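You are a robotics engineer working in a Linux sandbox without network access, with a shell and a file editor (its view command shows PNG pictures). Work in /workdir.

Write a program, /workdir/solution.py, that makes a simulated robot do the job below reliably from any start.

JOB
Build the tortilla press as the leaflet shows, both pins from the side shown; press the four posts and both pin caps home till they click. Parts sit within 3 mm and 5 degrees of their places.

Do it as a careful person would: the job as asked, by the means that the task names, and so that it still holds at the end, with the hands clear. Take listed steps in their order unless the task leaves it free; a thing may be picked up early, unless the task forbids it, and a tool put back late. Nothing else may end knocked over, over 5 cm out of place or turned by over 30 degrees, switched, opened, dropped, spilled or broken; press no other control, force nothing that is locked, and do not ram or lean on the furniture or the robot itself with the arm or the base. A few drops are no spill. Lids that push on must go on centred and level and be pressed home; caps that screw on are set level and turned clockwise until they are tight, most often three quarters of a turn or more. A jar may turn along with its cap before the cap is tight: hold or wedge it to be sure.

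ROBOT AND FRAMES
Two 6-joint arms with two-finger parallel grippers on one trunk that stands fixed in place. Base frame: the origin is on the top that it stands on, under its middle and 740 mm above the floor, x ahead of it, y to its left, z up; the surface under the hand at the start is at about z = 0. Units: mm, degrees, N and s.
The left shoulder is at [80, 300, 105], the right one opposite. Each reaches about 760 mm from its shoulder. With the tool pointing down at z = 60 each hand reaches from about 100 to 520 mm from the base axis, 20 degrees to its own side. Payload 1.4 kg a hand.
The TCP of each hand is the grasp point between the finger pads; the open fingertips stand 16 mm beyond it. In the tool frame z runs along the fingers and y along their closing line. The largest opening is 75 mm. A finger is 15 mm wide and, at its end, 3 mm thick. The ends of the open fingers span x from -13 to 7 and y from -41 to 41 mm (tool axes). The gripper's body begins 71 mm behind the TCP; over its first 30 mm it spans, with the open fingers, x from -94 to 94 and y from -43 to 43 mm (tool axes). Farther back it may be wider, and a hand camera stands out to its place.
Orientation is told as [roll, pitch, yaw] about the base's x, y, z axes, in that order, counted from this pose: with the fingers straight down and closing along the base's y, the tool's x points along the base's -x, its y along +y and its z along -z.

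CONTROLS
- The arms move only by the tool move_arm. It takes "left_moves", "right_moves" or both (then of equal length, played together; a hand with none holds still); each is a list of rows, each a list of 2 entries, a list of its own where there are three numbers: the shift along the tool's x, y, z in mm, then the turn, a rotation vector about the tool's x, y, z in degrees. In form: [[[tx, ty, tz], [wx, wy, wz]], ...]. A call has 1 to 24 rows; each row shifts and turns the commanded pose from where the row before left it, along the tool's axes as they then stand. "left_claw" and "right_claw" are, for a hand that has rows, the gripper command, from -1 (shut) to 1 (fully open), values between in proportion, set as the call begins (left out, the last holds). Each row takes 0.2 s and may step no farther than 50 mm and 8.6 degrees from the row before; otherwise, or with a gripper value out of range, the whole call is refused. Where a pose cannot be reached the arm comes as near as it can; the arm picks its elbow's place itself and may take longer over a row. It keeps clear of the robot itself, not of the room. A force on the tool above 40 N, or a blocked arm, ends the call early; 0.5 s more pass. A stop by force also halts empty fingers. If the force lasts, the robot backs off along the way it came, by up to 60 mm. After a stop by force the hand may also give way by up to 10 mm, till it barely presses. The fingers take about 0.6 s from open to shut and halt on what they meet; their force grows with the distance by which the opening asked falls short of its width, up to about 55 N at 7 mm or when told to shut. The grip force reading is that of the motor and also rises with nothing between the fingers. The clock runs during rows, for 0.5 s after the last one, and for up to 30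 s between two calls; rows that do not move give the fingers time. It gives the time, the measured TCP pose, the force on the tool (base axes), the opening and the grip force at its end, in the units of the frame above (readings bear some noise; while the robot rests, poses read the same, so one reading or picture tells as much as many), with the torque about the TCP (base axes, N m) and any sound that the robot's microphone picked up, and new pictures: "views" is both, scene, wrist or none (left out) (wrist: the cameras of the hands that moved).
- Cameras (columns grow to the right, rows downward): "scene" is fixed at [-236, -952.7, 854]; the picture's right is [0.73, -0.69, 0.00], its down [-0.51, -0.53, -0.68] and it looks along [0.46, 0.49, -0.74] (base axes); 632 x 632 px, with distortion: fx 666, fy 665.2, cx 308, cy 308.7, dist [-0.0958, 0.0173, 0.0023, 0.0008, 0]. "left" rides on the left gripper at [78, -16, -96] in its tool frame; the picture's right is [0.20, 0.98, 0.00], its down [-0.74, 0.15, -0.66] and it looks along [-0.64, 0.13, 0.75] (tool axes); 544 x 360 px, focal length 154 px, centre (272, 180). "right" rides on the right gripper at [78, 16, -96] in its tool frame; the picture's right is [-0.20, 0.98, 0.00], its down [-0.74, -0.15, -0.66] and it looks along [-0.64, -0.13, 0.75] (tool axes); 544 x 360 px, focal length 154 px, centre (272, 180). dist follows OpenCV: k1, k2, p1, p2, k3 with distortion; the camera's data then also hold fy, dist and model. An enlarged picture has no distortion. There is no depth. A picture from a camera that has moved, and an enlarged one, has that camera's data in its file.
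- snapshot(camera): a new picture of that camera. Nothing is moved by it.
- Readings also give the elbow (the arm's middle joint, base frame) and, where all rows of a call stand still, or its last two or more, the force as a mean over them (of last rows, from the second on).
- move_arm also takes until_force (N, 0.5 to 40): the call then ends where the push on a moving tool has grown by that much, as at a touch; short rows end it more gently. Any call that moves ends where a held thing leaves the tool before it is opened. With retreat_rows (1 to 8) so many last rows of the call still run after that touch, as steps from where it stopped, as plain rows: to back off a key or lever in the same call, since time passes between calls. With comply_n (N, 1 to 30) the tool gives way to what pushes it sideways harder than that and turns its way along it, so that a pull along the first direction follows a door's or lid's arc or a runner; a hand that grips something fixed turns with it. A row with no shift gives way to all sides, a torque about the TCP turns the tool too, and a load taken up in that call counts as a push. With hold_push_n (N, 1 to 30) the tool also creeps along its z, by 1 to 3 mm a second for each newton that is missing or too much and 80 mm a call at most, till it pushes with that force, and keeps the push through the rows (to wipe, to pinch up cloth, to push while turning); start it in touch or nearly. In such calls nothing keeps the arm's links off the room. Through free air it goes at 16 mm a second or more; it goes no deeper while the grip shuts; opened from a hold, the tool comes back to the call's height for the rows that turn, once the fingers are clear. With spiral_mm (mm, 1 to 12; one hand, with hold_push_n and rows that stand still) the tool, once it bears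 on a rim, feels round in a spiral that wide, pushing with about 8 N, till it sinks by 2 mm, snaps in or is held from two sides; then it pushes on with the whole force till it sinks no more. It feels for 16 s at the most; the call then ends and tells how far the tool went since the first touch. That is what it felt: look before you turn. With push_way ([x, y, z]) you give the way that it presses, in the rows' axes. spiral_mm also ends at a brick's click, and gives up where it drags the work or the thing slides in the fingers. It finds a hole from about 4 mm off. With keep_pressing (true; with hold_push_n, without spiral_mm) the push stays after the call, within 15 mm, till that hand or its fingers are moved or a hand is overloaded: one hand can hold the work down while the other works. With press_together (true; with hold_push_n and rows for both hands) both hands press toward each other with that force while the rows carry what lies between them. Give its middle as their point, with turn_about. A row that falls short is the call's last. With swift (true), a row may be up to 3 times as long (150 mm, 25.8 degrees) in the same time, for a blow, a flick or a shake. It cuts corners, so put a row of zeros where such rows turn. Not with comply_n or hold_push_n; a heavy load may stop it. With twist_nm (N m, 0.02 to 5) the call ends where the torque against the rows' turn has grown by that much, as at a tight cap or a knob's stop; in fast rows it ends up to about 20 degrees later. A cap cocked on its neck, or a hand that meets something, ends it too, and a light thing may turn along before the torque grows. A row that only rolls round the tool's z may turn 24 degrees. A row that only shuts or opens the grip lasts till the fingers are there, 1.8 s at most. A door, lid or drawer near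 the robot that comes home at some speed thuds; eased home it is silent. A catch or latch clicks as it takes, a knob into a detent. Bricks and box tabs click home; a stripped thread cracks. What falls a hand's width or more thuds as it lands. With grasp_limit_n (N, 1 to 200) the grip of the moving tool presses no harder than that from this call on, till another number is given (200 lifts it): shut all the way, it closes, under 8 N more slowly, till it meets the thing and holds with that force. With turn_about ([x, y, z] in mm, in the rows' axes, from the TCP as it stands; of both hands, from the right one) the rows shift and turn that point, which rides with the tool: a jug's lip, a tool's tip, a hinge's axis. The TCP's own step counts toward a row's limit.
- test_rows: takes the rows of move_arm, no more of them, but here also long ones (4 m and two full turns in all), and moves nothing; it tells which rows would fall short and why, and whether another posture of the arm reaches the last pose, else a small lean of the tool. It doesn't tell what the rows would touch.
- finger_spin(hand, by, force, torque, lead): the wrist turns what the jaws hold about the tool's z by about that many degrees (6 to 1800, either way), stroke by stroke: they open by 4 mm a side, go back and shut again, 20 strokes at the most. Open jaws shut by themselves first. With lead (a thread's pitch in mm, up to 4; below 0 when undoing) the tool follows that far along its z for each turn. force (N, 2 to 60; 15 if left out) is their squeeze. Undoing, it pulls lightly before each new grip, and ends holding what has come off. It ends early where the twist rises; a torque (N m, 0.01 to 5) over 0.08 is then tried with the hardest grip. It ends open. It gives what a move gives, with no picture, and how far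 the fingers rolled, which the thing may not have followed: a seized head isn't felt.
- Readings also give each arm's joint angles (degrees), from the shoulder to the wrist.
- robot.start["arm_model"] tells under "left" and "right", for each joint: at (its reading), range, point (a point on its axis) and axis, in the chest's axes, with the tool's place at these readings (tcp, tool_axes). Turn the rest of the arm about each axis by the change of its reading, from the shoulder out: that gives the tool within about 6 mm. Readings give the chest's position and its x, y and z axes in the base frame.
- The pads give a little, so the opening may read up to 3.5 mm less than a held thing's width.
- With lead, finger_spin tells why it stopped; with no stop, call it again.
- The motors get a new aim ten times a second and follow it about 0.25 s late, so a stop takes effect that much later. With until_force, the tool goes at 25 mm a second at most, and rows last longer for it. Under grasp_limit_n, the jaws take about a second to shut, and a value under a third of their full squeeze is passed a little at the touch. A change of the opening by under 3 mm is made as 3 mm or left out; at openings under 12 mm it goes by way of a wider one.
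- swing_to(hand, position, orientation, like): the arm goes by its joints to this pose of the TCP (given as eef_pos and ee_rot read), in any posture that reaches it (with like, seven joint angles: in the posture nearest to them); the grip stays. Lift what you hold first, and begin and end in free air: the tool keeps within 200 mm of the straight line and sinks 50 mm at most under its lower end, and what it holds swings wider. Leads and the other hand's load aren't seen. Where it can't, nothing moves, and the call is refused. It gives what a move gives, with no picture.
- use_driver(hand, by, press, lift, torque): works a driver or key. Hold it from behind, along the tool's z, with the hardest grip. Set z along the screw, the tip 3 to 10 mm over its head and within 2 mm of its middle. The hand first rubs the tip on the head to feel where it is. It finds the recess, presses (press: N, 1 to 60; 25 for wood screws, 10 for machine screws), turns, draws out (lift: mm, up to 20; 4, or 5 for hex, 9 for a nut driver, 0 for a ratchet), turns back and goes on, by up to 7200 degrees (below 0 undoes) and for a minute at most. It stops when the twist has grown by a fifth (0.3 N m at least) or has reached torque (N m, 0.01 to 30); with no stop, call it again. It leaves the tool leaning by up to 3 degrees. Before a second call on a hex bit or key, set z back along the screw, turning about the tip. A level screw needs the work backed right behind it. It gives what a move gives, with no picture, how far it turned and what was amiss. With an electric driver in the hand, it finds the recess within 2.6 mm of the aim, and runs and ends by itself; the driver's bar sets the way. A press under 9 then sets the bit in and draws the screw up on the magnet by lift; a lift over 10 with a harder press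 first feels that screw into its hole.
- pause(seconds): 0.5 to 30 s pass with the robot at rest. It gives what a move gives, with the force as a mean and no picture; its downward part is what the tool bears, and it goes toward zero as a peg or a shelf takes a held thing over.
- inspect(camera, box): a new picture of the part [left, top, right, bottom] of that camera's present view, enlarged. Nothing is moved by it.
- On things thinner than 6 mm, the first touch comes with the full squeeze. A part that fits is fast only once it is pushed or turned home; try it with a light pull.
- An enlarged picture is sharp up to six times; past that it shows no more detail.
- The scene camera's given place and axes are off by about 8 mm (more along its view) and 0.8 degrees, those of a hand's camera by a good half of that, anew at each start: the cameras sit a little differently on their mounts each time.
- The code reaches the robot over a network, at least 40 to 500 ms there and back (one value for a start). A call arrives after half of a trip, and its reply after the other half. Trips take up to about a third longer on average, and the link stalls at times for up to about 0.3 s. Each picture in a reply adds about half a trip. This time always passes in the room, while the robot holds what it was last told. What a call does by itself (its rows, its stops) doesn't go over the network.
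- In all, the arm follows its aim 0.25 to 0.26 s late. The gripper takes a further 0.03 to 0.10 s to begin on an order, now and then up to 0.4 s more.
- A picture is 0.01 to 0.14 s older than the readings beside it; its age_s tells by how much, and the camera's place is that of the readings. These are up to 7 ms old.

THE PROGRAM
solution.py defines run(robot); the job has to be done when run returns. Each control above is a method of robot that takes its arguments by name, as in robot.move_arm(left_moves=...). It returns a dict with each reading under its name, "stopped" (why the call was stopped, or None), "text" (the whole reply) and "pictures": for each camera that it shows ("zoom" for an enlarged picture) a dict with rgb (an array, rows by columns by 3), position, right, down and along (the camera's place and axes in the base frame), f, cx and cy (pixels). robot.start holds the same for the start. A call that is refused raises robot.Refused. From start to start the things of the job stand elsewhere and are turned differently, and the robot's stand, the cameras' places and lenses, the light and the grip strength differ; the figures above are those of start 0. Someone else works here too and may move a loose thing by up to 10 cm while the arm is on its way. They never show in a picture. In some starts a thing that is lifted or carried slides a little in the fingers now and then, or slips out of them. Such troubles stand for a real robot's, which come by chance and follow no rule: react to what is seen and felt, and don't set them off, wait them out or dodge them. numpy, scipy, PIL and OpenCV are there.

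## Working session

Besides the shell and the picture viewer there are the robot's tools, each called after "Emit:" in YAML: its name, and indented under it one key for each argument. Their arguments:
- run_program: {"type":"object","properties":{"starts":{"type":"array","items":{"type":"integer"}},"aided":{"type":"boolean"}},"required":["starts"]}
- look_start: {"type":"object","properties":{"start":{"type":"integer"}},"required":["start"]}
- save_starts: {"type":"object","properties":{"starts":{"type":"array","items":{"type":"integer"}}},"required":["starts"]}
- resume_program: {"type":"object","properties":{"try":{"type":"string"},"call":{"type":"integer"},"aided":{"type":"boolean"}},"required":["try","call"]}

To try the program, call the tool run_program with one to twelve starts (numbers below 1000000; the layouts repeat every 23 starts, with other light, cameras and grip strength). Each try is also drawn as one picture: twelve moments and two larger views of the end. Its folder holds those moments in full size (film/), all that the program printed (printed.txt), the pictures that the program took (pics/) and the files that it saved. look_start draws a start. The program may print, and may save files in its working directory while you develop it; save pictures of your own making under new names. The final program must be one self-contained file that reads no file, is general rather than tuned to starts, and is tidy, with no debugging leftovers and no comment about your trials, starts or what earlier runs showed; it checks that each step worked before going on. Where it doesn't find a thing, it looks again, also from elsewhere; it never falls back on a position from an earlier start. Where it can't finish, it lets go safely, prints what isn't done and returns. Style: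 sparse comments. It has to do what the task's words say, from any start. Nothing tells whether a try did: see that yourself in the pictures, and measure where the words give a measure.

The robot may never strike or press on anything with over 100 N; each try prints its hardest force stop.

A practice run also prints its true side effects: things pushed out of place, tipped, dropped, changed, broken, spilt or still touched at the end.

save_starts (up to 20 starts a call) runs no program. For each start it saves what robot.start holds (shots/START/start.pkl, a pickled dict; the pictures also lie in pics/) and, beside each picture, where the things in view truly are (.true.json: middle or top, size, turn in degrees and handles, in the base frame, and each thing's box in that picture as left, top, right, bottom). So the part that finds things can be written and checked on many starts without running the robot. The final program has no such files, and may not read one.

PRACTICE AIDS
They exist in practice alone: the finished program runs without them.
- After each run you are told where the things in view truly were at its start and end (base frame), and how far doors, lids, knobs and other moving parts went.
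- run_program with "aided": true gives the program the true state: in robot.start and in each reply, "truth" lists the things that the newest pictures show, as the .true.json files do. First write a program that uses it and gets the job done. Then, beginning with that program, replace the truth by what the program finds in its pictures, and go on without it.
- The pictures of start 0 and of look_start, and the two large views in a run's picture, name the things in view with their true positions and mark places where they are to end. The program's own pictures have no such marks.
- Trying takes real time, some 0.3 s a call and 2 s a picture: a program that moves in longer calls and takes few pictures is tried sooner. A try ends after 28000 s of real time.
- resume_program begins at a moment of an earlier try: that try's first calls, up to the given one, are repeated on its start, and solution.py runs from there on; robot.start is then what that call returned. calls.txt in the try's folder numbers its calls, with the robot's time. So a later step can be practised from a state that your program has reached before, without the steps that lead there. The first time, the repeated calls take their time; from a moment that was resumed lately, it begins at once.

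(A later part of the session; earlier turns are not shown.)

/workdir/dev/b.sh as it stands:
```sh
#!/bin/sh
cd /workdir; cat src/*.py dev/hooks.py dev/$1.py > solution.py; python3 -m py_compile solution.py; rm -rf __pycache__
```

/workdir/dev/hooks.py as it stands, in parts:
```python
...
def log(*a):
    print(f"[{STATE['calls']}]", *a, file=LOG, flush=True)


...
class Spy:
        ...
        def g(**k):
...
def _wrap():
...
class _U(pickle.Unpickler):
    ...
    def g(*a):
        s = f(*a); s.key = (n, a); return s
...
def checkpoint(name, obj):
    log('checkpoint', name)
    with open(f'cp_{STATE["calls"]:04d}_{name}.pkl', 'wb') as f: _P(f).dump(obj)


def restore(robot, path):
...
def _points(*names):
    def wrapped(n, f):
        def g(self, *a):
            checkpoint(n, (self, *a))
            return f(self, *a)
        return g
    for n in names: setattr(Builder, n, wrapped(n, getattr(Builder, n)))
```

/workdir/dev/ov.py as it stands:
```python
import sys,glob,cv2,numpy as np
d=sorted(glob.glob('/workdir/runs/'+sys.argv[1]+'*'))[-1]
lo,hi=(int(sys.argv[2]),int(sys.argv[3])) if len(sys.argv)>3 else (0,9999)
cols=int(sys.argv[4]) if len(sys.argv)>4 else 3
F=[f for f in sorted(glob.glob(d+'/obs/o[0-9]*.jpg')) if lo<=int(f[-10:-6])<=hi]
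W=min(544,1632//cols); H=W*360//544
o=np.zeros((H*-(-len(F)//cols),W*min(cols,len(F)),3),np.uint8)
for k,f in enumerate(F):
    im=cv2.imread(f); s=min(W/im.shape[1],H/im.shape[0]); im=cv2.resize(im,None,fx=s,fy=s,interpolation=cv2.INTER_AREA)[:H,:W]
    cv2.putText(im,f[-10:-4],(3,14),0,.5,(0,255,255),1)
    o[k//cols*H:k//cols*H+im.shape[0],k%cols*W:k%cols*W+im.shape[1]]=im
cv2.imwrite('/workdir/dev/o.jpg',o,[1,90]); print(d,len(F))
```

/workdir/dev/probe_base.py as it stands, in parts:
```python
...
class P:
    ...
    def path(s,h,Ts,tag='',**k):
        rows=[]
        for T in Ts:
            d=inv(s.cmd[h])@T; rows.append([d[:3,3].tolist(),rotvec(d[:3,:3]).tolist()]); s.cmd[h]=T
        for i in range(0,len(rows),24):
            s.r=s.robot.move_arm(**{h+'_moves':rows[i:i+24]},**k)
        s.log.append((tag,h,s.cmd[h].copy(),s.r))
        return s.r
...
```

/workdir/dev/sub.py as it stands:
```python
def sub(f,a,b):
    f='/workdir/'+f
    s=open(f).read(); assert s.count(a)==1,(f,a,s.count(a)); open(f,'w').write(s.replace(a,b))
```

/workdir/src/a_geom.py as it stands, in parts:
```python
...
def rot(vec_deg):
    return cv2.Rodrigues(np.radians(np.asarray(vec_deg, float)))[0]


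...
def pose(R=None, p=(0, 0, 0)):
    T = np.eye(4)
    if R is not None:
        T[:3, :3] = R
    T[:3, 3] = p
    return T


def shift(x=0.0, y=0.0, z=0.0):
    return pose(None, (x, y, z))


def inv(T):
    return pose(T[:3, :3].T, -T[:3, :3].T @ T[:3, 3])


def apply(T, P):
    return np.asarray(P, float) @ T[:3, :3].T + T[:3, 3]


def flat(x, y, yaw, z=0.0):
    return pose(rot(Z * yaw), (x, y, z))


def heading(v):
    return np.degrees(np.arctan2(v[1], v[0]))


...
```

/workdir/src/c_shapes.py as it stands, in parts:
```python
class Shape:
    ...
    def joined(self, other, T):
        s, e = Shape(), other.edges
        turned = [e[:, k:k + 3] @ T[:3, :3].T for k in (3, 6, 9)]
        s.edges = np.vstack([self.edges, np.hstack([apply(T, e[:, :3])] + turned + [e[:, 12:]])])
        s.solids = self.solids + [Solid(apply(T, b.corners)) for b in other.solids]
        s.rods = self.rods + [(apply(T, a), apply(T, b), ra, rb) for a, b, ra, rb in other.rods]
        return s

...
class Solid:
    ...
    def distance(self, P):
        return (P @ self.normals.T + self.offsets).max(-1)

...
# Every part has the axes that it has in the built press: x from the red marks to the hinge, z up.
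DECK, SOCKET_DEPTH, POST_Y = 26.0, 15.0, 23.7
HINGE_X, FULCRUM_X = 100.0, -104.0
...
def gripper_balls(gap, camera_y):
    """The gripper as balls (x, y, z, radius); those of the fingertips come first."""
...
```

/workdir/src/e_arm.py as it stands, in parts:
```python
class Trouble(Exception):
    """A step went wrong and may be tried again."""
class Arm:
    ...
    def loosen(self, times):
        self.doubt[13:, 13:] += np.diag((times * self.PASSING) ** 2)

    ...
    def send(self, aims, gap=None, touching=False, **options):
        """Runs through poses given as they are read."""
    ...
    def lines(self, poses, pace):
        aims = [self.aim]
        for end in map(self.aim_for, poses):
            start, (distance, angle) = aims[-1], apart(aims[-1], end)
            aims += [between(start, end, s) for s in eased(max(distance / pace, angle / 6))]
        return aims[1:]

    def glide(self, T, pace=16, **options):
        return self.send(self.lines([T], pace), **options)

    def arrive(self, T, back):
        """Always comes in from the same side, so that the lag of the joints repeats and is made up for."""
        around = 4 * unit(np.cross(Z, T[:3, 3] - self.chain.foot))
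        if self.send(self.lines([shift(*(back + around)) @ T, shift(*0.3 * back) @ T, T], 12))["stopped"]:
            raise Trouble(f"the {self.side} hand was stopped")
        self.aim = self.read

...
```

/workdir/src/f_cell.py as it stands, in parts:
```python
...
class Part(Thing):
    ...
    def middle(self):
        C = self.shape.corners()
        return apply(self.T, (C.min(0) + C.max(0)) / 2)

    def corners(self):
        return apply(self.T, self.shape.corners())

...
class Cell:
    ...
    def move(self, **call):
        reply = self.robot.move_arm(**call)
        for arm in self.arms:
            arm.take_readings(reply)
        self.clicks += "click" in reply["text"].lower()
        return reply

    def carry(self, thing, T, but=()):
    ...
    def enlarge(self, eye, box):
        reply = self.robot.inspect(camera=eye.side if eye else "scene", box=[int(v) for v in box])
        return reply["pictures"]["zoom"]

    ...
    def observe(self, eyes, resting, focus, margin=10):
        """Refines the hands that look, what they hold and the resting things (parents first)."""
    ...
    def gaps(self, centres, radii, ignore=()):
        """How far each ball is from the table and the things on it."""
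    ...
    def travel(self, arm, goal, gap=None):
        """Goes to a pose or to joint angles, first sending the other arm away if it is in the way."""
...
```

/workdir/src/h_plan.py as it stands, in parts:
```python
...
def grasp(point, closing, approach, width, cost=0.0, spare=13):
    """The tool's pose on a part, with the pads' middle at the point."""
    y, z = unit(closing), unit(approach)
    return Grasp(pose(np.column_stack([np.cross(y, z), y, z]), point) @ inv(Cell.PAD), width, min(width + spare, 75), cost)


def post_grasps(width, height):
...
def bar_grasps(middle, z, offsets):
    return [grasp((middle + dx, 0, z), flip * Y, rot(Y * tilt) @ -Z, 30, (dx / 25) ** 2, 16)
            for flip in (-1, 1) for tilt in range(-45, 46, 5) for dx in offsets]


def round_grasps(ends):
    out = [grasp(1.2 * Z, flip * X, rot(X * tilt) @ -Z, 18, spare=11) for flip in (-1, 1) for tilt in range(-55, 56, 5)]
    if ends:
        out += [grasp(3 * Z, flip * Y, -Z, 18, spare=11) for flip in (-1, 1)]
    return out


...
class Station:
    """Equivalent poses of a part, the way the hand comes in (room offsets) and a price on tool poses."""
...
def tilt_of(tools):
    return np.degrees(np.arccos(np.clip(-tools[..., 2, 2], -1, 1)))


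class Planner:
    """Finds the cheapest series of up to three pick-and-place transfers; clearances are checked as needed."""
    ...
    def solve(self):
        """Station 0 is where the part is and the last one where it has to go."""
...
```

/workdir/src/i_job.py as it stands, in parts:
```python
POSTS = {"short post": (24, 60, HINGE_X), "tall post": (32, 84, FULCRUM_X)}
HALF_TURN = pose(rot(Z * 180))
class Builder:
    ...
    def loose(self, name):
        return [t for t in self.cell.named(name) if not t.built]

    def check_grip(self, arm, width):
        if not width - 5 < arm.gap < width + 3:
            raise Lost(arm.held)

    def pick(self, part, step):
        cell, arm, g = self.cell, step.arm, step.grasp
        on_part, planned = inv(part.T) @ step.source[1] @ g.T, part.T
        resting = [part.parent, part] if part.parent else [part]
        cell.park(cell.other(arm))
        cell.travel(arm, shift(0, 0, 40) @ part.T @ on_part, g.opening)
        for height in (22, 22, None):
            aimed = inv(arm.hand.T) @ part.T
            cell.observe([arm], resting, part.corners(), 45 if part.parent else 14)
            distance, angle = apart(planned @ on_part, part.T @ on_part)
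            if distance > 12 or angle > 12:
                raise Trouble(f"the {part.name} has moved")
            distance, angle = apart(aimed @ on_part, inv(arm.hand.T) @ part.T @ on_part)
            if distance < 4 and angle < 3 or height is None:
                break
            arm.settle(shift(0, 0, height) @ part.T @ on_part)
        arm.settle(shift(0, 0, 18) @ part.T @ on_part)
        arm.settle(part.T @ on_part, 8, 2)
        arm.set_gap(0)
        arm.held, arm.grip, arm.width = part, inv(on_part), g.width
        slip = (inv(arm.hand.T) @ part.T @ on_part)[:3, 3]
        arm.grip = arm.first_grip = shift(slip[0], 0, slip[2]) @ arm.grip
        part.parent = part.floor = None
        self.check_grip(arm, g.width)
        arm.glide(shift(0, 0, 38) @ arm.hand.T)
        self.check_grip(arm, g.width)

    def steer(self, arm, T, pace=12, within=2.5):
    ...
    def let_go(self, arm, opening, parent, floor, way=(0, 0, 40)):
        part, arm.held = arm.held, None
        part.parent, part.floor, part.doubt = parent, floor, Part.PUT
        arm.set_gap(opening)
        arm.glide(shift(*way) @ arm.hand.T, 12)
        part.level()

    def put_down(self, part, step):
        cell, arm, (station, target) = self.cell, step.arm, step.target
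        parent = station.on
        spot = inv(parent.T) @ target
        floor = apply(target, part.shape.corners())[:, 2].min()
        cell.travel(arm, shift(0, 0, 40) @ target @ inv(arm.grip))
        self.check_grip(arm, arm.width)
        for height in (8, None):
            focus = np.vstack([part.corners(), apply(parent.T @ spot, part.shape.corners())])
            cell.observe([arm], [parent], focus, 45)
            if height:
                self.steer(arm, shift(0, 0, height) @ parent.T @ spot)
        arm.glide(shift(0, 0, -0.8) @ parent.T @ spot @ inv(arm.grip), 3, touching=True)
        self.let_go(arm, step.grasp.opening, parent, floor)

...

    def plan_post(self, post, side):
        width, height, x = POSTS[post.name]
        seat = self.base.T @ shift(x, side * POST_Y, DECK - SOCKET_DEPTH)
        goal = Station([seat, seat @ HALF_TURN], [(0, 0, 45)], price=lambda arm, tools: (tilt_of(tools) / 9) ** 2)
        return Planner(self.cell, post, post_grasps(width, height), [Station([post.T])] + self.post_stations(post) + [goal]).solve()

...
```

Emit:
run_program:
  starts: [13]
  aided: true

```text
start 13: the program ran to its end; ended at 388 s after 249 calls; force stops 0; side effects: none; picture: runs/016_start13/film.png
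truly, at the start (base frame, mm): press base middle [340.0, 70.0, 14.0], turned -90.0 degrees; press lid middle [290.0, 314.0, 21.0], turned -2.0 degrees; press lever middle [425.0, 349.0, 25.0], turned 2.0 degrees; hinge pin middle [186.0, -273.0, 22.0], turned 5.0 degrees; hinge pin middle [240.0, -268.0, 22.0], turned 5.0 degrees; short post middle [155.0, 196.0, 8.0], turned -51.0 degrees; short post middle [126.0, -93.0, 8.0], turned 45.0 degrees; tall post middle [469.0, -247.0, 8.0], turned -49.0 degrees; tall post middle [139.0, 40.0, 8.0], turned -137.0 degrees; pin cap middle [290.0, -225.0, 17.0], turned -175.0 degrees; pin cap middle [295.0, -285.0, 17.0], turned -175.0 degrees; pin board middle [240.0, -265.0, 11.0], turned -85.0 degrees; cactus jelly jar middle [320.0, 495.0, 41.0], turned -90.0 degrees; post rack middle [255.0, -95.0, 10.0], turned -90.0 degrees; cactus jelly jar middle [210.0, 495.0, 41.0], turned -90.0 degrees; tortilla press leaflet middle [595.0, 33.0, 133.0], turned -89.0 degrees
truly, at the end (base frame, mm): press base middle [339.0, 70.0, 14.0], turned -90.0 degrees; press lid middle [290.0, 314.0, 21.0], turned -2.0 degrees; press lever middle [425.0, 349.0, 25.0], turned 2.0 degrees; hinge pin middle [186.0, -273.0, 22.0], turned 5.0 degrees; hinge pin middle [240.0, -268.0, 22.0], turned 5.0 degrees; short post middle [440.0, 93.0, 42.0], turned 90.0 degrees; short post middle [439.0, 46.0, 42.0], turned -90.0 degrees; tall post middle [235.0, 46.0, 54.0], turned -90.0 degrees; tall post middle [236.0, 94.0, 54.0], turned 90.0 degrees; pin cap middle [290.0, -225.0, 17.0], turned -175.0 degrees; pin cap middle [295.0, -285.0, 17.0], turned -175.0 degrees; post rack middle [255.0, -95.0, 10.0], turned -90.0 degrees; pin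 board middle [240.0, -265.0, 11.0], turned -85.0 degrees; tortilla press leaflet middle [595.0, 33.0, 133.0], turned -89.0 degrees
```

```bash
cd /workdir; grep -v -E "^\[[0-9]+\]    mv .*gap [0-9.]+ +(\{'(left|right)_claw': [-0-9.]+\})? *$" runs/016_start13/log.txt | cut -c1-200 | grep -v " obs " | head -120
```

```text
[3] fingers left True [ 1.33 -2.25 -4.65 -0.03 -0.52  0.32]
[6] fingers right True [-2.83 -1.83 -3.96 -0.04  0.32  0.26]
[6] checkpoint fit_post
[6] plan short post 25.5 0.3s | l w24/37 tilt 15>15 to [339. 118.  46.] | l w24/37 tilt 30>-60 to [305.  64.  79.] | l w24/37 tilt 7>7 to [440.  95.  69.]
[22] plan short post 18.0 0.1s | l w24/37 tilt 30>-60 to [307. 120.  79.] | l w24/37 tilt 7>8 to [442.  98.  69.]
[36] plan short post 8.9 0.0s | l w24/37 tilt 8>8 to [442.  98.  69.]
[45] checkpoint insert_post
[49] arrived [-0.82  0.45 18.86 -0.12  0.41 -0.03]
[50] seen [-0.36  2.18 18.5  -0.26  0.87  0.23]
[51] arrived [-0.13  0.   16.74 -0.05  0.08 -0.04]
[52] seen [-0.39 -0.24 16.68  0.06  0.17 -0.19]
[53] down [ 0.4   0.39  6.6   0.16 -0.14 -0.04] [ 4.6 -0.7  0.5]
[55] 4 [ 0.48  0.43  4.2   0.16 -0.14 -0.05] [ 4.2 -0.2  0.8] [ 0.85 -0.12  4.61 -0.2  -0.6  -0.05]
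[57] 2 [ 0.28 -0.97  4.27 -0.08 -0.43  0.06] [-1.4  1.1  1. ] [ 0.91 -0.6   4.6  -0.79 -0.56  0.24]
[59] 0 [ 0.44 -1.55  2.93 -0.28 -0.33 -0.18] [-3.2  2.2 -0.4] [ 0.83 -0.31  3.29 -0.09 -0.37  0.1 ]
[61] -2 [ 0.16 -1.19  1.52  0.   -0.29 -0.05] [-0.2 -0.3  1.4] [ 0.84 -0.36  2.1  -0.11 -0.29  0.09]
[63] -4 [ 0.35 -0.92 -0.21 -0.09 -0.26 -0.07] [0.2 0.  1.2] [ 0.77 -0.03  0.42  0.35 -0.3   0.02]
[65] -6 [ 0.1  -0.93 -0.85  0.03 -0.14 -0.04] [ 3.9 -0.3  7.6] [ 0.71 -0.28  0.02 -0.3  -0.12  0.28]
[67] -8 [-0.22 -1.67 -1.26 -0.37 -0.17  0.07] [2.4 1.  9.3] [ 0.65 -0.36  0.14 -0.32 -0.09  0.22]
[69] -10 [-0.27 -1.3  -1.51 -0.25 -0.01 -0.03] [-0.4  2.9 12. ] [ 0.73 -0.34  0.17 -0.35 -0.19  0.24]
[71] -13 [-0.55 -1.4  -2.42 -0.37  0.02  0.07] [ 2.1  3.9 17.5] [ 0.73 -0.17  0.01 -0.4  -0.18  0.36]
[72]    mv l 2 t 110.8 [439.0, 94.6, 67.7] F [-1.2, 4.0, 19.0] gap 23.2   ['heard: snap']
[73] -16 [-0.86 -1.13 -3.85 -0.44 -0.08  0.1 ] [-1.2  4.  19. ] [ 0.65  0.21 -0.88 -0.14 -0.27  0.45]
[76] checkpoint fit_post
[76] plan short post 23.5 0.1s | r w24/37 tilt -38>52 to [371.   7.  62.] | l w16/29 tilt -15>-15 to [440.  48.  69.]
[93] plan short post 10.9 0.0s | l w16/29 tilt -15>-15 to [438.  47.  69.]
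[101] checkpoint insert_post
[104] arrived [ 0.26 -1.56 16.11 -0.03  0.25 -0.4 ]
[105] arrived [-0.56  0.69 17.51  0.07  0.35 -0.36]
[106] seen [-0.29  2.52 16.86  0.18  0.57 -0.2 ]
[107] arrived [ 1.48 -2.7  20.95 -0.41 -0.16 -0.04]
[108] arrived [-0.77  0.89 16.44  0.26  0.03  0.03]
[109] seen [-0.92  0.59 16.45  0.4  -0.07 -0.18]
[110] down [ 1.59  1.    9.91  0.39 -0.48  0.02] [ 2.1 -0.8 -0.4]
[112] 4 [ 1.72  1.    5.44  0.48 -0.59  0.05] [ 4.5 -2.8 -0.8] [-0.54 -0.6   5.18 -0.74  0.09  0.35]
[114] 2 [ 0.96  0.92  3.3   0.37 -0.3   0.47] [-2.6  2.5 -1.2] [-0.46 -0.6   3.72 -0.66  0.33  0.37]
[116] 0 [ 1.43  1.58  1.03  0.42 -0.46  0.55] [ 4.8 -3.3  2.1] [-0.65 -0.75  0.72 -0.54  0.34  0.35]
[118] -2 [ 1.68  1.67  0.57  0.44 -0.34  0.52] [ 3.8 -2.3  2.2] [-1.22 -0.59  0.55 -0.47  0.41  0.42]
[120] -4 [ 1.45  1.23 -0.37  0.19 -0.6   0.49] [ 5.  -4.2  6.5] [-1.08 -0.63  0.56 -0.42  0.64  0.33]
[122] -6 [ 1.58  1.88 -0.82  0.33 -0.57  0.52] [ 1.3 -2.   6.8] [-1.69 -0.53  0.32 -0.29  0.91  0.42]
[124] -8 [ 1.74  1.45 -1.36  0.23 -0.76  0.48] [ 2.9 -2.3 10.5] [-1.54 -0.57  0.19 -0.3   0.79  0.43]
[126] -10 [ 1.69  1.53 -1.75  0.1  -0.83  0.57] [-5.1  2.9  7.4] [-1.55 -0.49  0.25  0.03  1.03  0.39]
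[127]    mv l 2 t 194.3 [436.3, 46.7, 66.5] F [1.9, -0.7, 13.0] gap 15.5   ['heard: snap']
[128] -13 [ 2.03  0.84 -3.19 -0.15 -1.02  0.37] [ 1.9 -0.7 13. ] [-1.53 -0.8  -0.67 -0.15  0.15  0.37]
[130] -16 [ 1.55 -0.13 -3.67 -0.38 -1.04  0.15] [ 0.5 -0.5 18.7] [-0.31 -0.56 -0.46  0.12 -0.4   1.29]
[133] checkpoint fit_post
[133] plan tall post 17.4 0.1s | l w32/45 tilt -30>60 to [306. 120. 104.] | l w32/45 tilt -7>-8 to [237.  97.  93.]
[146] plan tall post 8.0 0.0s | l w32/45 tilt -8>-7 to [237.  97.  93.]
[153] checkpoint insert_post
[156] arrived [ 1.4   1.19 18.21  0.38 -0.12 -0.35]
[157] arrived [-0.21 -0.91 18.79  0.06 -0.04  0.03]
[158] seen [-0.31  0.19 21.27 -0.41 -0.35  0.02]
[159] down [ 0.83  0.62  7.78 -0.02 -0.13  0.18] [-0.6  1.5  0.5]
[161] 4 [ 0.48 -0.11  4.58 -0.03 -0.12  0.08] [-0.9  0.6  0.5] [ 0.41  0.36  3.45  1.49 -0.23 -0.09]
[163] 2 [ 0.68  0.72  2.08  0.43 -0.18  0.28] [ 1.5 -2.9  0.5] [ 0.27  0.33  2.03  0.83 -0.43  0.05]
[165] 0 [ 0.84  0.78  0.89  0.32 -0.29  0.24] [ 0.9 -3.1  3. ] [ 0.3   0.43  0.47  0.77 -0.47  0.04]
[167] -2 [ 0.32  0.7   0.19  0.45 -0.27  0.2 ] [ 1.5 -0.6  6.8] [ 0.25  0.21  0.45  0.53 -0.4   0.12]
[169] -4 [ 0.39  0.82 -0.04  0.12 -0.18  0.38] [ 1.3 -2.6 10.6] [ 0.41  0.23  0.11  0.54 -0.48  0.14]
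[171] -6 [ 0.14  0.47 -0.74 -0.01 -0.38  0.18] [ 1.7 -1.6 14.3] [ 0.43  0.34  0.16  0.24 -0.69  0.14]
[172]    mv l 2 t 267.6 [231.4, 96.3, 92.4] F [0.9, -1.2, 14.9] gap 31.2   ['heard: snap']
[173] -8 [ 0.63 -0.27 -1.55 -0.25 -0.34  0.21] [ 0.9 -1.2 14.9] [ 0.58  0.14 -0.63  0.62 -0.3   0.2 ]
[175] -10 [ 0.77 -0.5  -2.36 -0.73 -0.38  0.45] [ 1.1 -1.3 23.8] [ 1.07 -2.93  1.27 -2.79 -0.85  0.26]
[177] -13 [-1.33  0.08 -4.03 -0.77  0.07  0.42] [-0.7  4.1 25.1] [ 0.81 -0.22 -0.76  0.77 -0.3   0.33]
[179] -16 [-0.89  1.11 -6.73 -0.19 -0.06  0.34] [ 1.5 -1.  30.4] [ 1.22 -2.7   0.47 -1.83 -0.72  0.33]
[182] checkpoint fit_post
[182] plan tall post 17.2 0.0s | r w32/45 tilt 30>-60 to [320. 115. 103.] | l w32/45 tilt -7>-8 to [238.  49.  93.]
[200] plan tall post 7.8 0.0s | l w32/45 tilt -8>-7 to [237.  51.  93.]
[207] checkpoint insert_post
[210] arrived [ 0.27  1.78 17.64  0.41  0.22 -0.03]
[211] arrived [ 0.56 -1.29 19.96 -0.09 -0.06 -0.27]
[212] arrived [-0.57 -0.25 17.35 -0.21  0.03  0.12]
[213] seen [-0.58  2.68 17.82  1.28  0.22 -0.08]
[214] arrived [-0.12  0.73 19.2   0.28 -0.06 -0.02]
[215] seen [ 0.24  0.72 19.03  0.36 -0.02  0.05]
[216] down [ 1.2  -0.55 12.77 -0.55 -0.4   0.24] [ 2.  -2.1 14.1]
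[217] RIM [-0.6   0.67 14.53  0.6   0.61 -0.01]
[218] arrived [-0.43  0.41 19.16 -0.28  0.11 -0.04]
[219] seen [-0.23 -0.6  18.83 -0.47 -0.12  0.02]
[220] down [ 0.82 -2.   12.87 -0.7  -0.32  0.37] [ 0.9  0.1 14. ]
[221] RIM [-0.51  1.05 14.53  0.52  0.4   0.22]
[222] arrived [ 1.2  -1.74 19.54 -0.25 -0.    0.24]
[223] arrived [-1.29  0.37 17.45  0.04  0.2   0.1 ]
[224] arrived [-1.46  0.26 17.96  0.04  0.11 -0.08]
[225] seen [-0.9  -0.47 17.57 -0.26 -0.25  0.14]
[226] down [ 0.92  0.55  9.61 -0.07 -0.23  0.45] [-0.7  0.3  0.7]
[228] 4 [ 1.35  0.35  5.02 -0.07 -0.21  0.35] [-2.6  1.9 -0.2] [-0.11 -0.5   5.45 -0.02  0.17 -0.01]
[230] 2 [ 0.22  0.12  3.21 -0.    0.08  0.1 ] [-0.3  0.2  0.8] [-0.18 -0.2   3.62 -0.11  0.16 -0.  ]
[232] 0 [ 0.63  0.42  1.45 -0.    0.02  0.21] [-1.  -0.5  1.3] [-0.14 -0.26  1.99 -0.01  0.16 -0.01]
[234] -2 [ 0.26 -0.19  0.16 -0.01  0.06  0.1 ] [ 2.2 -1.5  7.4] [-0.14 -0.39  0.57 -0.28  0.06  0.03]
[236] -4 [-0.67 -0.24 -0.16  0.15  0.07  0.04] [ 2.7 -1.5  8.7] [-0.23 -0.43  0.31 -0.3   0.23  0.09]
[237]    mv l 2 t 374.2 [231.0, 47.9, 94.2] F [2.1, -2.2, 9.5] gap 31.2   ['heard: snap']
[238] -6 [-0.29 -1.39 -1.49 -0.01 -0.1   0.13] [ 2.1 -2.2  9.5] [-0.12 -0.06 -0.45 -0.67  0.04  0.15]
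[240] -8 [ 0.26 -1.17 -1.81 -0.1  -0.19  0.24] [ 1.7 -2.3 15.9] [-0.29  0.37 -0.47 -0.43  0.23  0.11]
[242] -10 [ 0.46 -0.68 -2.2  -0.18 -0.23  0.19] [ 1.2 -2.  20.8] [-0.39  0.44 -0.38 -0.35  0.25  0.1 ]
[244] -13 [-0.26 -0.01 -4.22 -0.36 -0.3   0.18] [ 1.8 -0.6 24.9] [-0.51  1.48 -0.24  0.44  0.39  0.07]
[246] -16 [-1.22  0.25 -6.97 -0.52 -0.06  0.09] [-0.1  1.3 25.6] [-0.55  1.11 -0.54 -0.15  0.4  -0.08]
[249] checkpoint end
```

View /workdir/runs/016_start13/film.png

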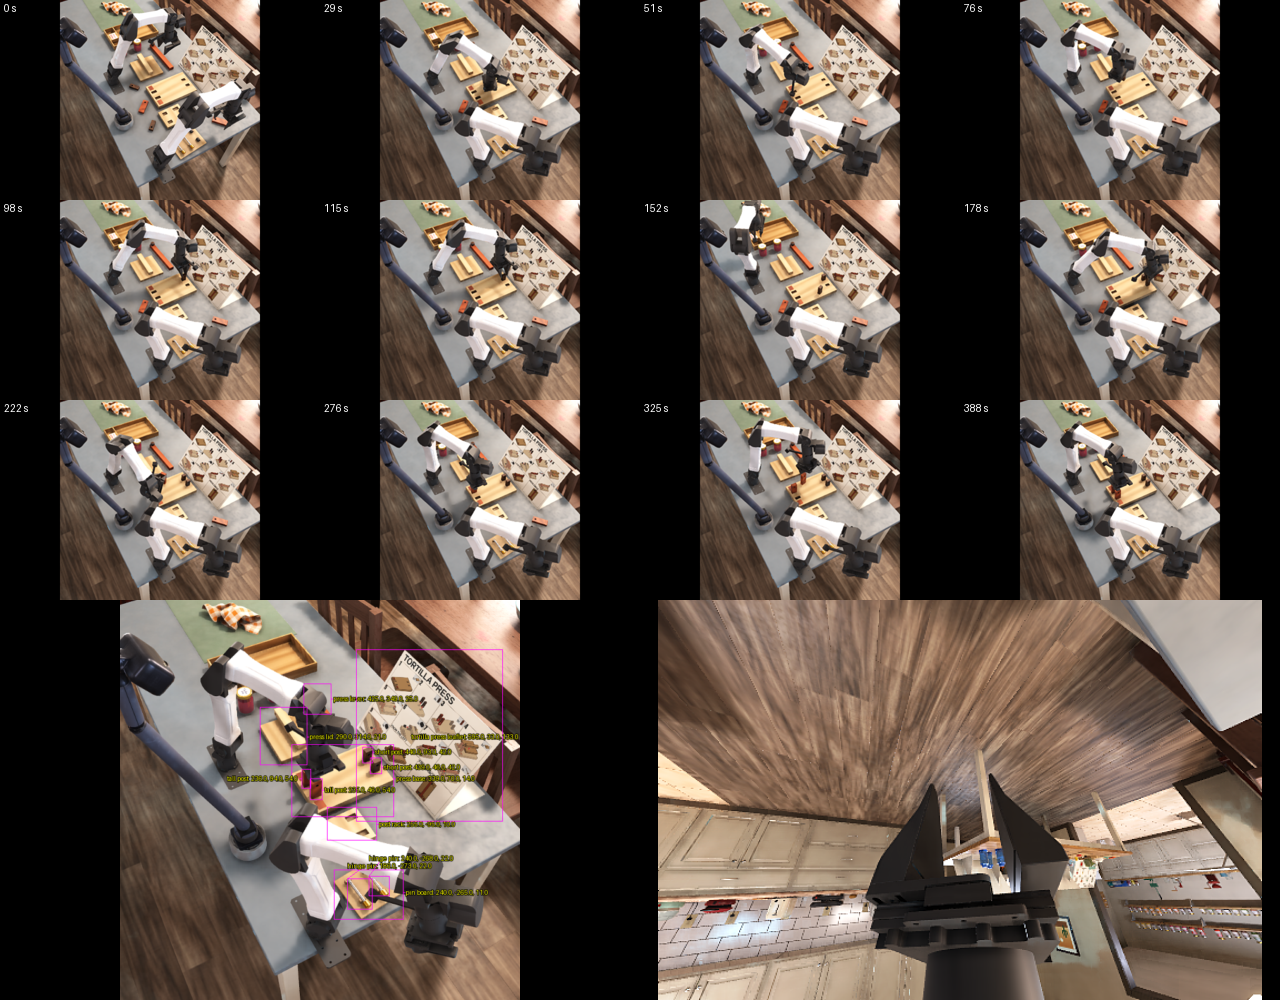

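```bash
cd /workdir
tail -3 runs/016_start13/calls.txt | cut -c1-200; cat > /tmp/e.py <<'E'
import sys; sys.path.insert(0,'/workdir/dev')
from sub import sub
sub('src/c_shapes.py',"26.0, 15.0, 23.7","26.0, 14.0, 23.7")
sub('src/a_geom.py',"def heading(v):","""def about(point, turn):
    return shift(*point) @ pose(rot(turn)) @ shift(*np.negative(point))


def heading(v):""")
sub('src/f_cell.py',"""        self.clicks += "click" in reply["text"].lower()
        return reply
""","""        return self.listen(reply)

    def listen(self, reply):
        self.clicks += any("heard" in line and ("snap" in line or "click" in line) for line in reply["text"].lower().splitlines())
        return reply
""")
sub('src/f_cell.py',"""        return reply["pictures"]["zoom"]""","""        return self.listen(reply)["pictures"]["zoom"]""")
sub('src/h_plan.py',"""def round_grasps(ends):""","""def fitting(shape, grasps):
    \"\"\"The grasps in which the open gripper keeps off the part itself.\"\"\"
    def clear(g):
        balls = gripper_balls(int(g.opening), 0)
        return min((s.distance(apply(g.T, balls[:, :3])) - balls[:, 3]).min() for s in shape.solids) > 4

    return [g for g in grasps if clear(g)]


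def round_grasps(ends):""")
s=open('/workdir/src/i_job.py').read()
s=s[:s.index("    def plan_post")]+'''    def table_stations(self, part):
        """Free places near a large part where it can be laid down, turned."""
        cell, out = self.cell, []
        outline = part.shape.edges[::12, :3]
        known = ConvexHull(np.vstack([t.corners()[:, :2] for t in cell.things])).equations
        for dx in (-70, 0, 70):
            for dy in (-70, 0, 70):
                for yaw in range(0, 360, 30):
                    T = flat(part.T[0, 3] + dx, part.T[1, 3] + dy, yaw)
                    P = apply(T, outline) * (1, 1, 0) + 18 * Z
                    if (known[:, :2] @ T[:2, 3] + known[:, 2]).max() < -40 and cell.gaps(P, np.zeros(len(P)), [part]).min() > 15:
                        out.append(Station([T], cost=np.hypot(dx, dy) / 100))
        return out

    def fetch(self, part, grasps, stations, goal):
        """Takes up a part, if need be by way of other places, till a hand holds it as its goal needs."""
        for _ in range(6):
            steps = Planner(self.cell, part, grasps, [Station([part.T])] + stations(part) + [goal()]).solve()
            self.pick(part, steps[0])
            if len(steps) == 1:
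                return steps[0]
            self.put_down(part, steps[0])
        raise Trouble(f"the {part.name} cannot be taken in the right way")

    def miss(self, part, seat, point=(0, 0, 0)):
        """How far a point of the part is from where it is in the seat, in the axes of the base."""
        return apply(inv(self.base.T) @ part.T, point) - apply(seat, point)

    def fit_post(self, name, side):
        cell, base, (width, height, x) = self.cell, self.base, POSTS[name]
        post = min(self.loose(name), key=lambda t: np.linalg.norm(t.middle() - base.middle()))
        seat = shift(x, side * POST_Y, DECK - SOCKET_DEPTH)
        step = self.fetch(post, post_grasps(width, height), self.post_stations, lambda: Station(
            [base.T @ seat, base.T @ seat @ HALF_TURN], [(0, 0, 45)], price=lambda arm, tools: (tilt_of(tools) / 9) ** 2))
        arm = step.arm
        if step.target[1][:3, 0] @ base.T[:3, 0] < 0:
            seat = seat @ HALF_TURN

        def above(z):
            return base.T @ shift(0, 0, z) @ seat @ inv(arm.grip)

        def off_centre():
            return np.abs(self.miss(post, seat)[:2]).max()

        def look():
            cell.observe([arm], [base], apply(base.T @ seat, [(0, 0, 15), (0, 0, 60)]), 70)

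        cell.travel(arm, above(45))
        self.check_grip(arm, arm.width)
        look()
        for _ in range(14):
            for _ in range(3):
                arm.arrive(above(SOCKET_DEPTH + 4), 12 * Z)
                if off_centre() < 1.2:
                    break
            self.check_grip(arm, arm.width)
            look()
            if off_centre() < 1.3:
                arm.glide(above(6), 4, touching=True)
                if self.miss(post, seat)[2] < SOCKET_DEPTH - 4.5:
                    break
                look()
        else:
            raise Trouble(f"the {name} does not find its socket")
        clicks = cell.clicks
        for z in (-8, -13, -18, -23, -28):
            if arm.glide(above(z), 4, touching=True)["stopped"] or cell.clicks > clicks or arm.force[2] > 32:
                break
        arm.glide(above(0), 5, touching=True)
        self.let_go(arm, step.grasp.opening, base, None)
        cell.things.remove(post)
        base.shape = base.shape.joined(post.shape, seat)

    def lay(self, part, grasps, seat, lower):
        """Lays the lid or the lever between the posts."""
        cell, base = self.cell, self.base
        step = self.fetch(part, fitting(part.shape, grasps), self.table_stations, lambda: Station(
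            [base.T @ seat], [(0, 0, 40), (0, 0, 90)], price=lambda arm, tools: (tilt_of(tools) / 30) ** 2))
        arm, below = step.arm, [base] + [t for t in cell.things if t.parent is base]

        def at(move):
            return base.T @ move @ seat @ inv(arm.grip)

        def look():
            self.check_grip(arm, arm.width)
            cell.observe([arm], below[:1], base.corners(), 10)
            log('  lay', part.name, [self.miss(part, seat, p).round(1) for p in ((-100, 0, 0), (100, 0, 0))], arm.force)

        lower(arm, at, look)
        arm.glide(at(shift(0, 0, -1.5)), 3, touching=True)
        self.let_go(arm, step.grasp.opening, base, None)
        part.doubt = np.array([2, 2, 2, 1, 1, 1.0])
        cell.observe([arm], below + [part], base.corners(), 10)
        log('  laid', part.name, [self.miss(part, seat, p).round(1) for p in ((-100, 0, 0), (100, 0, 0))])
        part.built = True

    def fit_lid(self):
        def lower(arm, at, look):
            side = 1
            rolled = about((0, -15 * side, DECK + 17), 11 * side * X)
            self.cell.travel(arm, at(shift(9, 0, 90)))
            look()
            arm.glide(at(shift(7, 0, 56)), 10)
            look()
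            arm.trace([at(shift(-1.5, 0, 55)), at(shift(-1.5, 0, 39)), at(shift(-1, 3.5 * side, 35) @ rolled)], 6)
            look()
            arm.trace([at(shift(-1, 3.5 * side, 25.5) @ rolled), at(shift(-1, -2.5 * side, 25.5) @ rolled), at(shift(-1, -2.2 * side, 23)), at(shift(0, 0, 12))], 4)
            look()
            arm.glide(at(shift(0, 0, 4)), 4, touching=True)
            look()

        self.lay(self.cell.named("press lid")[0], bar_grasps(4.5, 32, (-10, 0, 10)), shift(0, 0, DECK), lower)

    def fit_lever(self):
        def lower(arm, at, look):
            side = 1
            edge = (112, -15 * side, DECK + 42)
            pitched = about(edge, 6.8 * Y)
            rolled = pitched @ about(edge, 13 * side * X)
            self.cell.travel(arm, at(shift(0, 0, 55)))
            look()
            arm.glide(at(shift(0, 3.5 * side, 11) @ rolled), 10)
            look()
            arm.trace([at(shift(0, 3.5 * side, 0) @ rolled), at(shift(0, -2.5 * side, 0) @ rolled), at(shift(0, -2.2 * side, 0) @ pitched)], 4)
            look()
            arm.glide(at(shift(0, 0, 1) @ about(edge, 0.7 * Y)), 4, touching=True)
            look()

        self.lay(self.cell.named("press lever")[0], bar_grasps(19, 14, (-12, 0, 12)), shift(0, 0, DECK + 42), lower)
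'''
s=s.replace('''        parent = station.on
        spot = inv(parent.T) @ target
''','''        parent = station.on or min((t for t in cell.things if t is not part), key=lambda t: np.linalg.norm(t.middle() - target[:3, 3]))
        spot = inv(parent.T) @ target
''').replace('''            focus = np.vstack([part.corners(), apply(parent.T @ spot, part.shape.corners())])
''','''            focus = np.vstack([part.corners(), apply(parent.T @ spot, part.shape.corners())] + [parent.corners()] * (not station.on))
''').replace("self.let_go(arm, step.grasp.opening, parent, floor)","self.let_go(arm, step.grasp.opening, station.on, floor)")
s=s.replace('''        arm.glide(shift(0, 0, 38) @ arm.hand.T)
''','''        arm.glide(shift(0, 0, 38) @ arm.hand.T)
        arm.loosen(2 * (g.width == 30))
''')
open('/workdir/src/i_job.py','w').write(s)
sub('src/e_arm.py',"""    def arrive(self""","""    def trace(self, poses, pace):
        return self.send(self.lines(poses, pace), touching=True)

    def arrive(self""")
E
python3 /tmp/e.py; cat > dev/m3.py <<'E'
def run(robot):
    _wrap(); _points('fit_lever')
    b, = restore(robot, '016*/cp_*end.pkl')
    cell = b.cell
    for t in [t for t in cell.things if t.built]:
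        cell.things.remove(t); b.base.shape = b.base.shape.joined(t.shape, shift(0, 0, 1) @ inv(b.base.T) @ t.T)
    print(inv(b.base.T) @ t.T)
    try:
        b.fit_lid()
        checkpoint('lid', (b,))
        b.fit_lever()
        checkpoint('end', (b,))
    except Exception:
        traceback.print_exc(file=sys.stdout)
E
sh dev/b.sh m3; cat > dev/lg.sh <<'E'
#!/bin/sh
# lg.sh RUN [from] [to]: the log without plain moves
awk -v a=${2:-0} -v b=${3:-99999} '{n=substr($1,2)+0} n>=a&&n<=b' $(ls -d /workdir/runs/$1* | tail -1)/log.txt | grep -v -E "^\[[0-9]+\]    mv .*gap [0-9.]+ +(\{'(left|right)_claw': [-0-9.]+\})? *$" | sed 's/array//g; s/  */ /g' | cut -c1-${4:-190}
E
```

```text
247 384.4 s move_arm
248 385.8 s move_arm
249 387.6 s move_arm
```

Emit:
resume_program:
  try: "runs/016_start13"
  call: 249

```text
start 13: the program ran to its end; ended at 459 s after 42 calls; force stops 0; side effects: none; picture: runs/017_start13/film.png
truly, at the start (base frame, mm): press base middle [340.0, 70.0, 14.0], turned -90.0 degrees; press lid middle [290.0, 314.0, 21.0], turned -2.0 degrees; press lever middle [425.0, 349.0, 25.0], turned 2.0 degrees; hinge pin middle [186.0, -273.0, 22.0], turned 5.0 degrees; hinge pin middle [240.0, -268.0, 22.0], turned 5.0 degrees; short post middle [155.0, 196.0, 8.0], turned -51.0 degrees; short post middle [126.0, -93.0, 8.0], turned 45.0 degrees; tall post middle [469.0, -247.0, 8.0], turned -49.0 degrees; tall post middle [139.0, 40.0, 8.0], turned -137.0 degrees; pin cap middle [290.0, -225.0, 17.0], turned -175.0 degrees; pin cap middle [295.0, -285.0, 17.0], turned -175.0 degrees; pin board middle [240.0, -265.0, 11.0], turned -85.0 degrees; cactus jelly jar middle [320.0, 495.0, 41.0], turned -90.0 degrees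; post rack middle [255.0, -95.0, 10.0], turned -90.0 degrees; cactus jelly jar middle [210.0, 495.0, 41.0], turned -90.0 degrees; tortilla press leaflet middle [595.0, 33.0, 133.0], turned -89.0 degrees
truly, at the end (base frame, mm): press base middle [339.0, 70.0, 14.0], turned -90.0 degrees; press lid middle [352.0, 70.0, 48.0], turned -90.0 degrees; press lever middle [357.0, 70.0, 94.0], turned -90.0 degrees; hinge pin middle [186.0, -273.0, 22.0], turned 5.0 degrees; hinge pin middle [240.0, -268.0, 22.0], turned 5.0 degrees; short post middle [440.0, 93.0, 42.0], turned 90.0 degrees; short post middle [439.0, 46.0, 42.0], turned -90.0 degrees; tall post middle [235.0, 46.0, 54.0], turned -90.0 degrees; tall post middle [236.0, 94.0, 54.0], turned 90.0 degrees; post rack middle [255.0, -95.0, 10.0], turned -90.0 degrees; tortilla press leaflet middle [595.0, 33.0, 133.0], turned -89.0 degrees; pin board middle [240.0, -265.0, 11.0], turned -85.0 degrees; cactus jelly jar middle [320.0, 495.0, 41.0], turned -90.0 degrees
[[   1.     -0.      0.01 -104.51]
 [   0.      1.      0.     23.43]
 [  -0.01   -0.      1.     12.18]
 [   0.      0.      0.      1.  ]]
```

```bash
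cd /workdir; sh dev/lg.sh 017; python3 dev/ov.py 017 0 999 4
```

```text
[249] plan press lid 7.5 0.0s | l w30/46 tilt -15>-15 to [343. 71. 67.]
[252] obs ['l'] ['0.92 press lid'] press lid: [ 4.2 -0.1 -2.4 0.3 -1.2 0.7]
[254] obs ['l'] ['0.91 press lid'] press lid: [-0.7 0.5 0.1 0.1 0.1 -0.2]
[260] obs ['l'] ['0.87 press lid'] press base: [ 0.2 -1.1 0.1 -0.1 -0.1 0. ] press lid: [ 1.4 0. 0.2 0.1 0.1 -0. ]
[260] lay press lid [([10.3, 3.1, 89. ]), ([10.3, 4.6, 88.1])] [-4.2 2.7 -6.6]
[262] obs ['l'] ['0.88 press lid'] press base: [-0.2 0. -0.2 0.2 -0.1 0. ] press lid: [-0.1 0. 0. 0. -0. -0. ]
[262] lay press lid [([ 6.9, 2.5, 55. ]), ([ 6.9, 3.1, 52.5])] [ 4.6 -4.4 -2.2]
[264] obs ['l'] ['0.91 press base'] press base: [-0. 1.3 -0.4 -0.1 -0.1 0.8] press lid: [ 0.2 0.1 -0. -0. 0.1 0.2]
[264] lay press lid [([-0.5, 3. , 36.9]), ([-0.5, 1.2, 36.4])] [-2.2 3.9 -7.6]
[266] obs ['l'] ['0.83 press base'] press base: [ 1.1 1.5 0.5 -0.1 -0.1 0.7] press lid: [-0. -0.1 -0. -0. -0. -0. ]
[266] lay press lid [([-0.6, -1.5, 9.8]), ([-0.6, -3.1, 10.4])] [ 4.4 -4. -3.4]
[268] obs ['l'] ['0.80 press base'] press base: [ 0.7 0.1 -0.1 -0.2 -0.1 0.1] press lid: [ 0.1 0. -0. -0. -0. -0. ]
[268] lay press lid [([-0.4, -1.2, 1.8]), ([-0.4, -2.8, 2.3])] [ 2.4 -4.4 -3.4]
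[272] obs ['l'] ['0.81 press base'] press base: [ 0.1 0.4 0.1 0.5 -0.1 -0.1] press lid: [-0.2 -0.1 0.4 0.4 0.5 -0. ]
[272] laid press lid [([-0.5, -1.4, 0.9]), ([-0.5, -3. , -0.1])]
[272] checkpoint lid
[272] checkpoint fit_lever
[272] plan press lever 7.9 0.0s | l w30/46 tilt -20>-20 to [356. 72. 90.]
[274] obs ['l'] ['0.98 press lever'] press lever: [ 0.5 -1.1 -1.1 0. -0.3 0.5]
[281] obs ['l'] ['0.93 press base'] press base: [-0.3 -2.4 0.8 -0.4 -0. -0.4] press lever: [ 0.1 -0. -0.8 -0.1 -0.3 -0. ]
[281] lay press lever [([-0.4, 2.1, 50.2]), ([-0.5, 4.9, 51. ])] [ 3.8 -2.8 0. ]
[283] obs ['l'] ['0.94 press lever'] press base: [-0.2 -0.4 0.2 -0. -0. -0.1] press lever: [-0. 0. -0. 0. 0. -0.1]
[283] lay press lever [([ 2.4, 1.8, 39.1]), ([ 1.1, 1.3, 15.8])] [ 0.5 -1. -1.9]
[285] obs ['l'] ['0.91 press base'] press base: [ 0.6 0.4 0.2 -0. -0. -0.1] press lever: [ 0.1 -0. -0.1 0.1 -0.3 0. ]
[285] lay press lever [([ 2. , -0.4, 24.2]), ([0.6, 0.1, 1. ])] [ 2.2 -2.8 1.5]
[287] obs ['l'] ['0.93 press lever'] press base: [-0.2 -1.6 -0.1 -0. -0.1 0.2] press lever: [-0.1 -0. -0. -0. 0.3 0.1]
[287] lay press lever [([0.6, 1.3, 3.1]), ([ 0.5, 0.2, -0.7])] [ 4.4 -3.5 1. ]
[291] obs ['l'] ['0.84 press base'] press base: [ 1. 0.8 -0.5 0.1 0. -0.1] press lid: [ 1.2 2.5 -1.1 0.5 -0. 0.5] press lever: [0.8 0.5 0.2 0.2 0.3 0.1]
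[291] laid press lever [([ 0.6, -0.3, 0.5]), ([ 0.6, 0.1, -0.8])]
[291] checkpoint end
/workdir/runs/017_start13 14
```

View /workdir/dev/o.jpg

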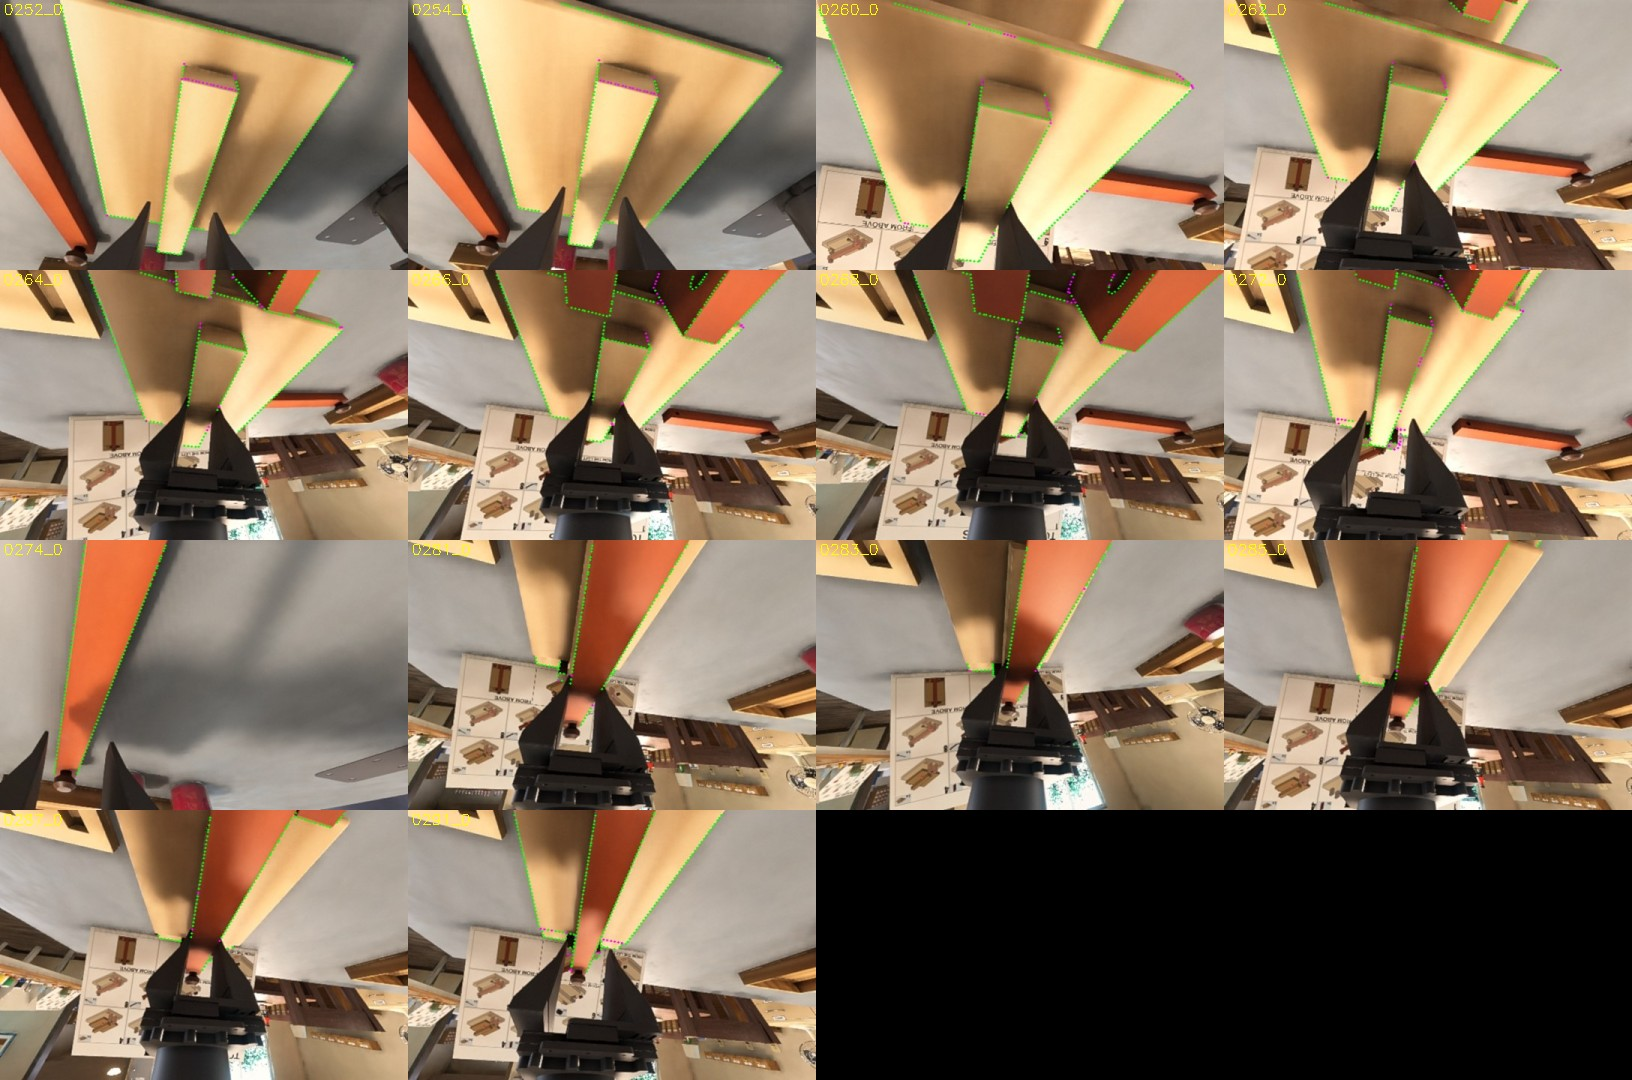

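```bash
cd /workdir; ls runs/005_start11/pics | grep png | tr '\n' ' '; python3 - <<'E'
import pickle,cv2,numpy as np,json,glob
for s in (11,20):
    tr=json.load(open(f'/workdir/shots/{s}/pics/000_scene.true.json'))
    print([ (t['name'],t['centre'],t['yaw'],t['size']) for t in tr if 'pin' in t['name']])
    z=pickle.load(open(f'/workdir/runs/005_start{s}/zooms.pkl','rb'))
    print(type(z), [ (k if not isinstance(k,dict) else list(k)) for k in z][:20])
E
```

```text
ls: cannot access 'runs/005_start11/pics': No such file or directory
Traceback (most recent call last):
  File "<stdin>", line 4, in <module>
TypeError: string indices must be integers, not 'str'
```

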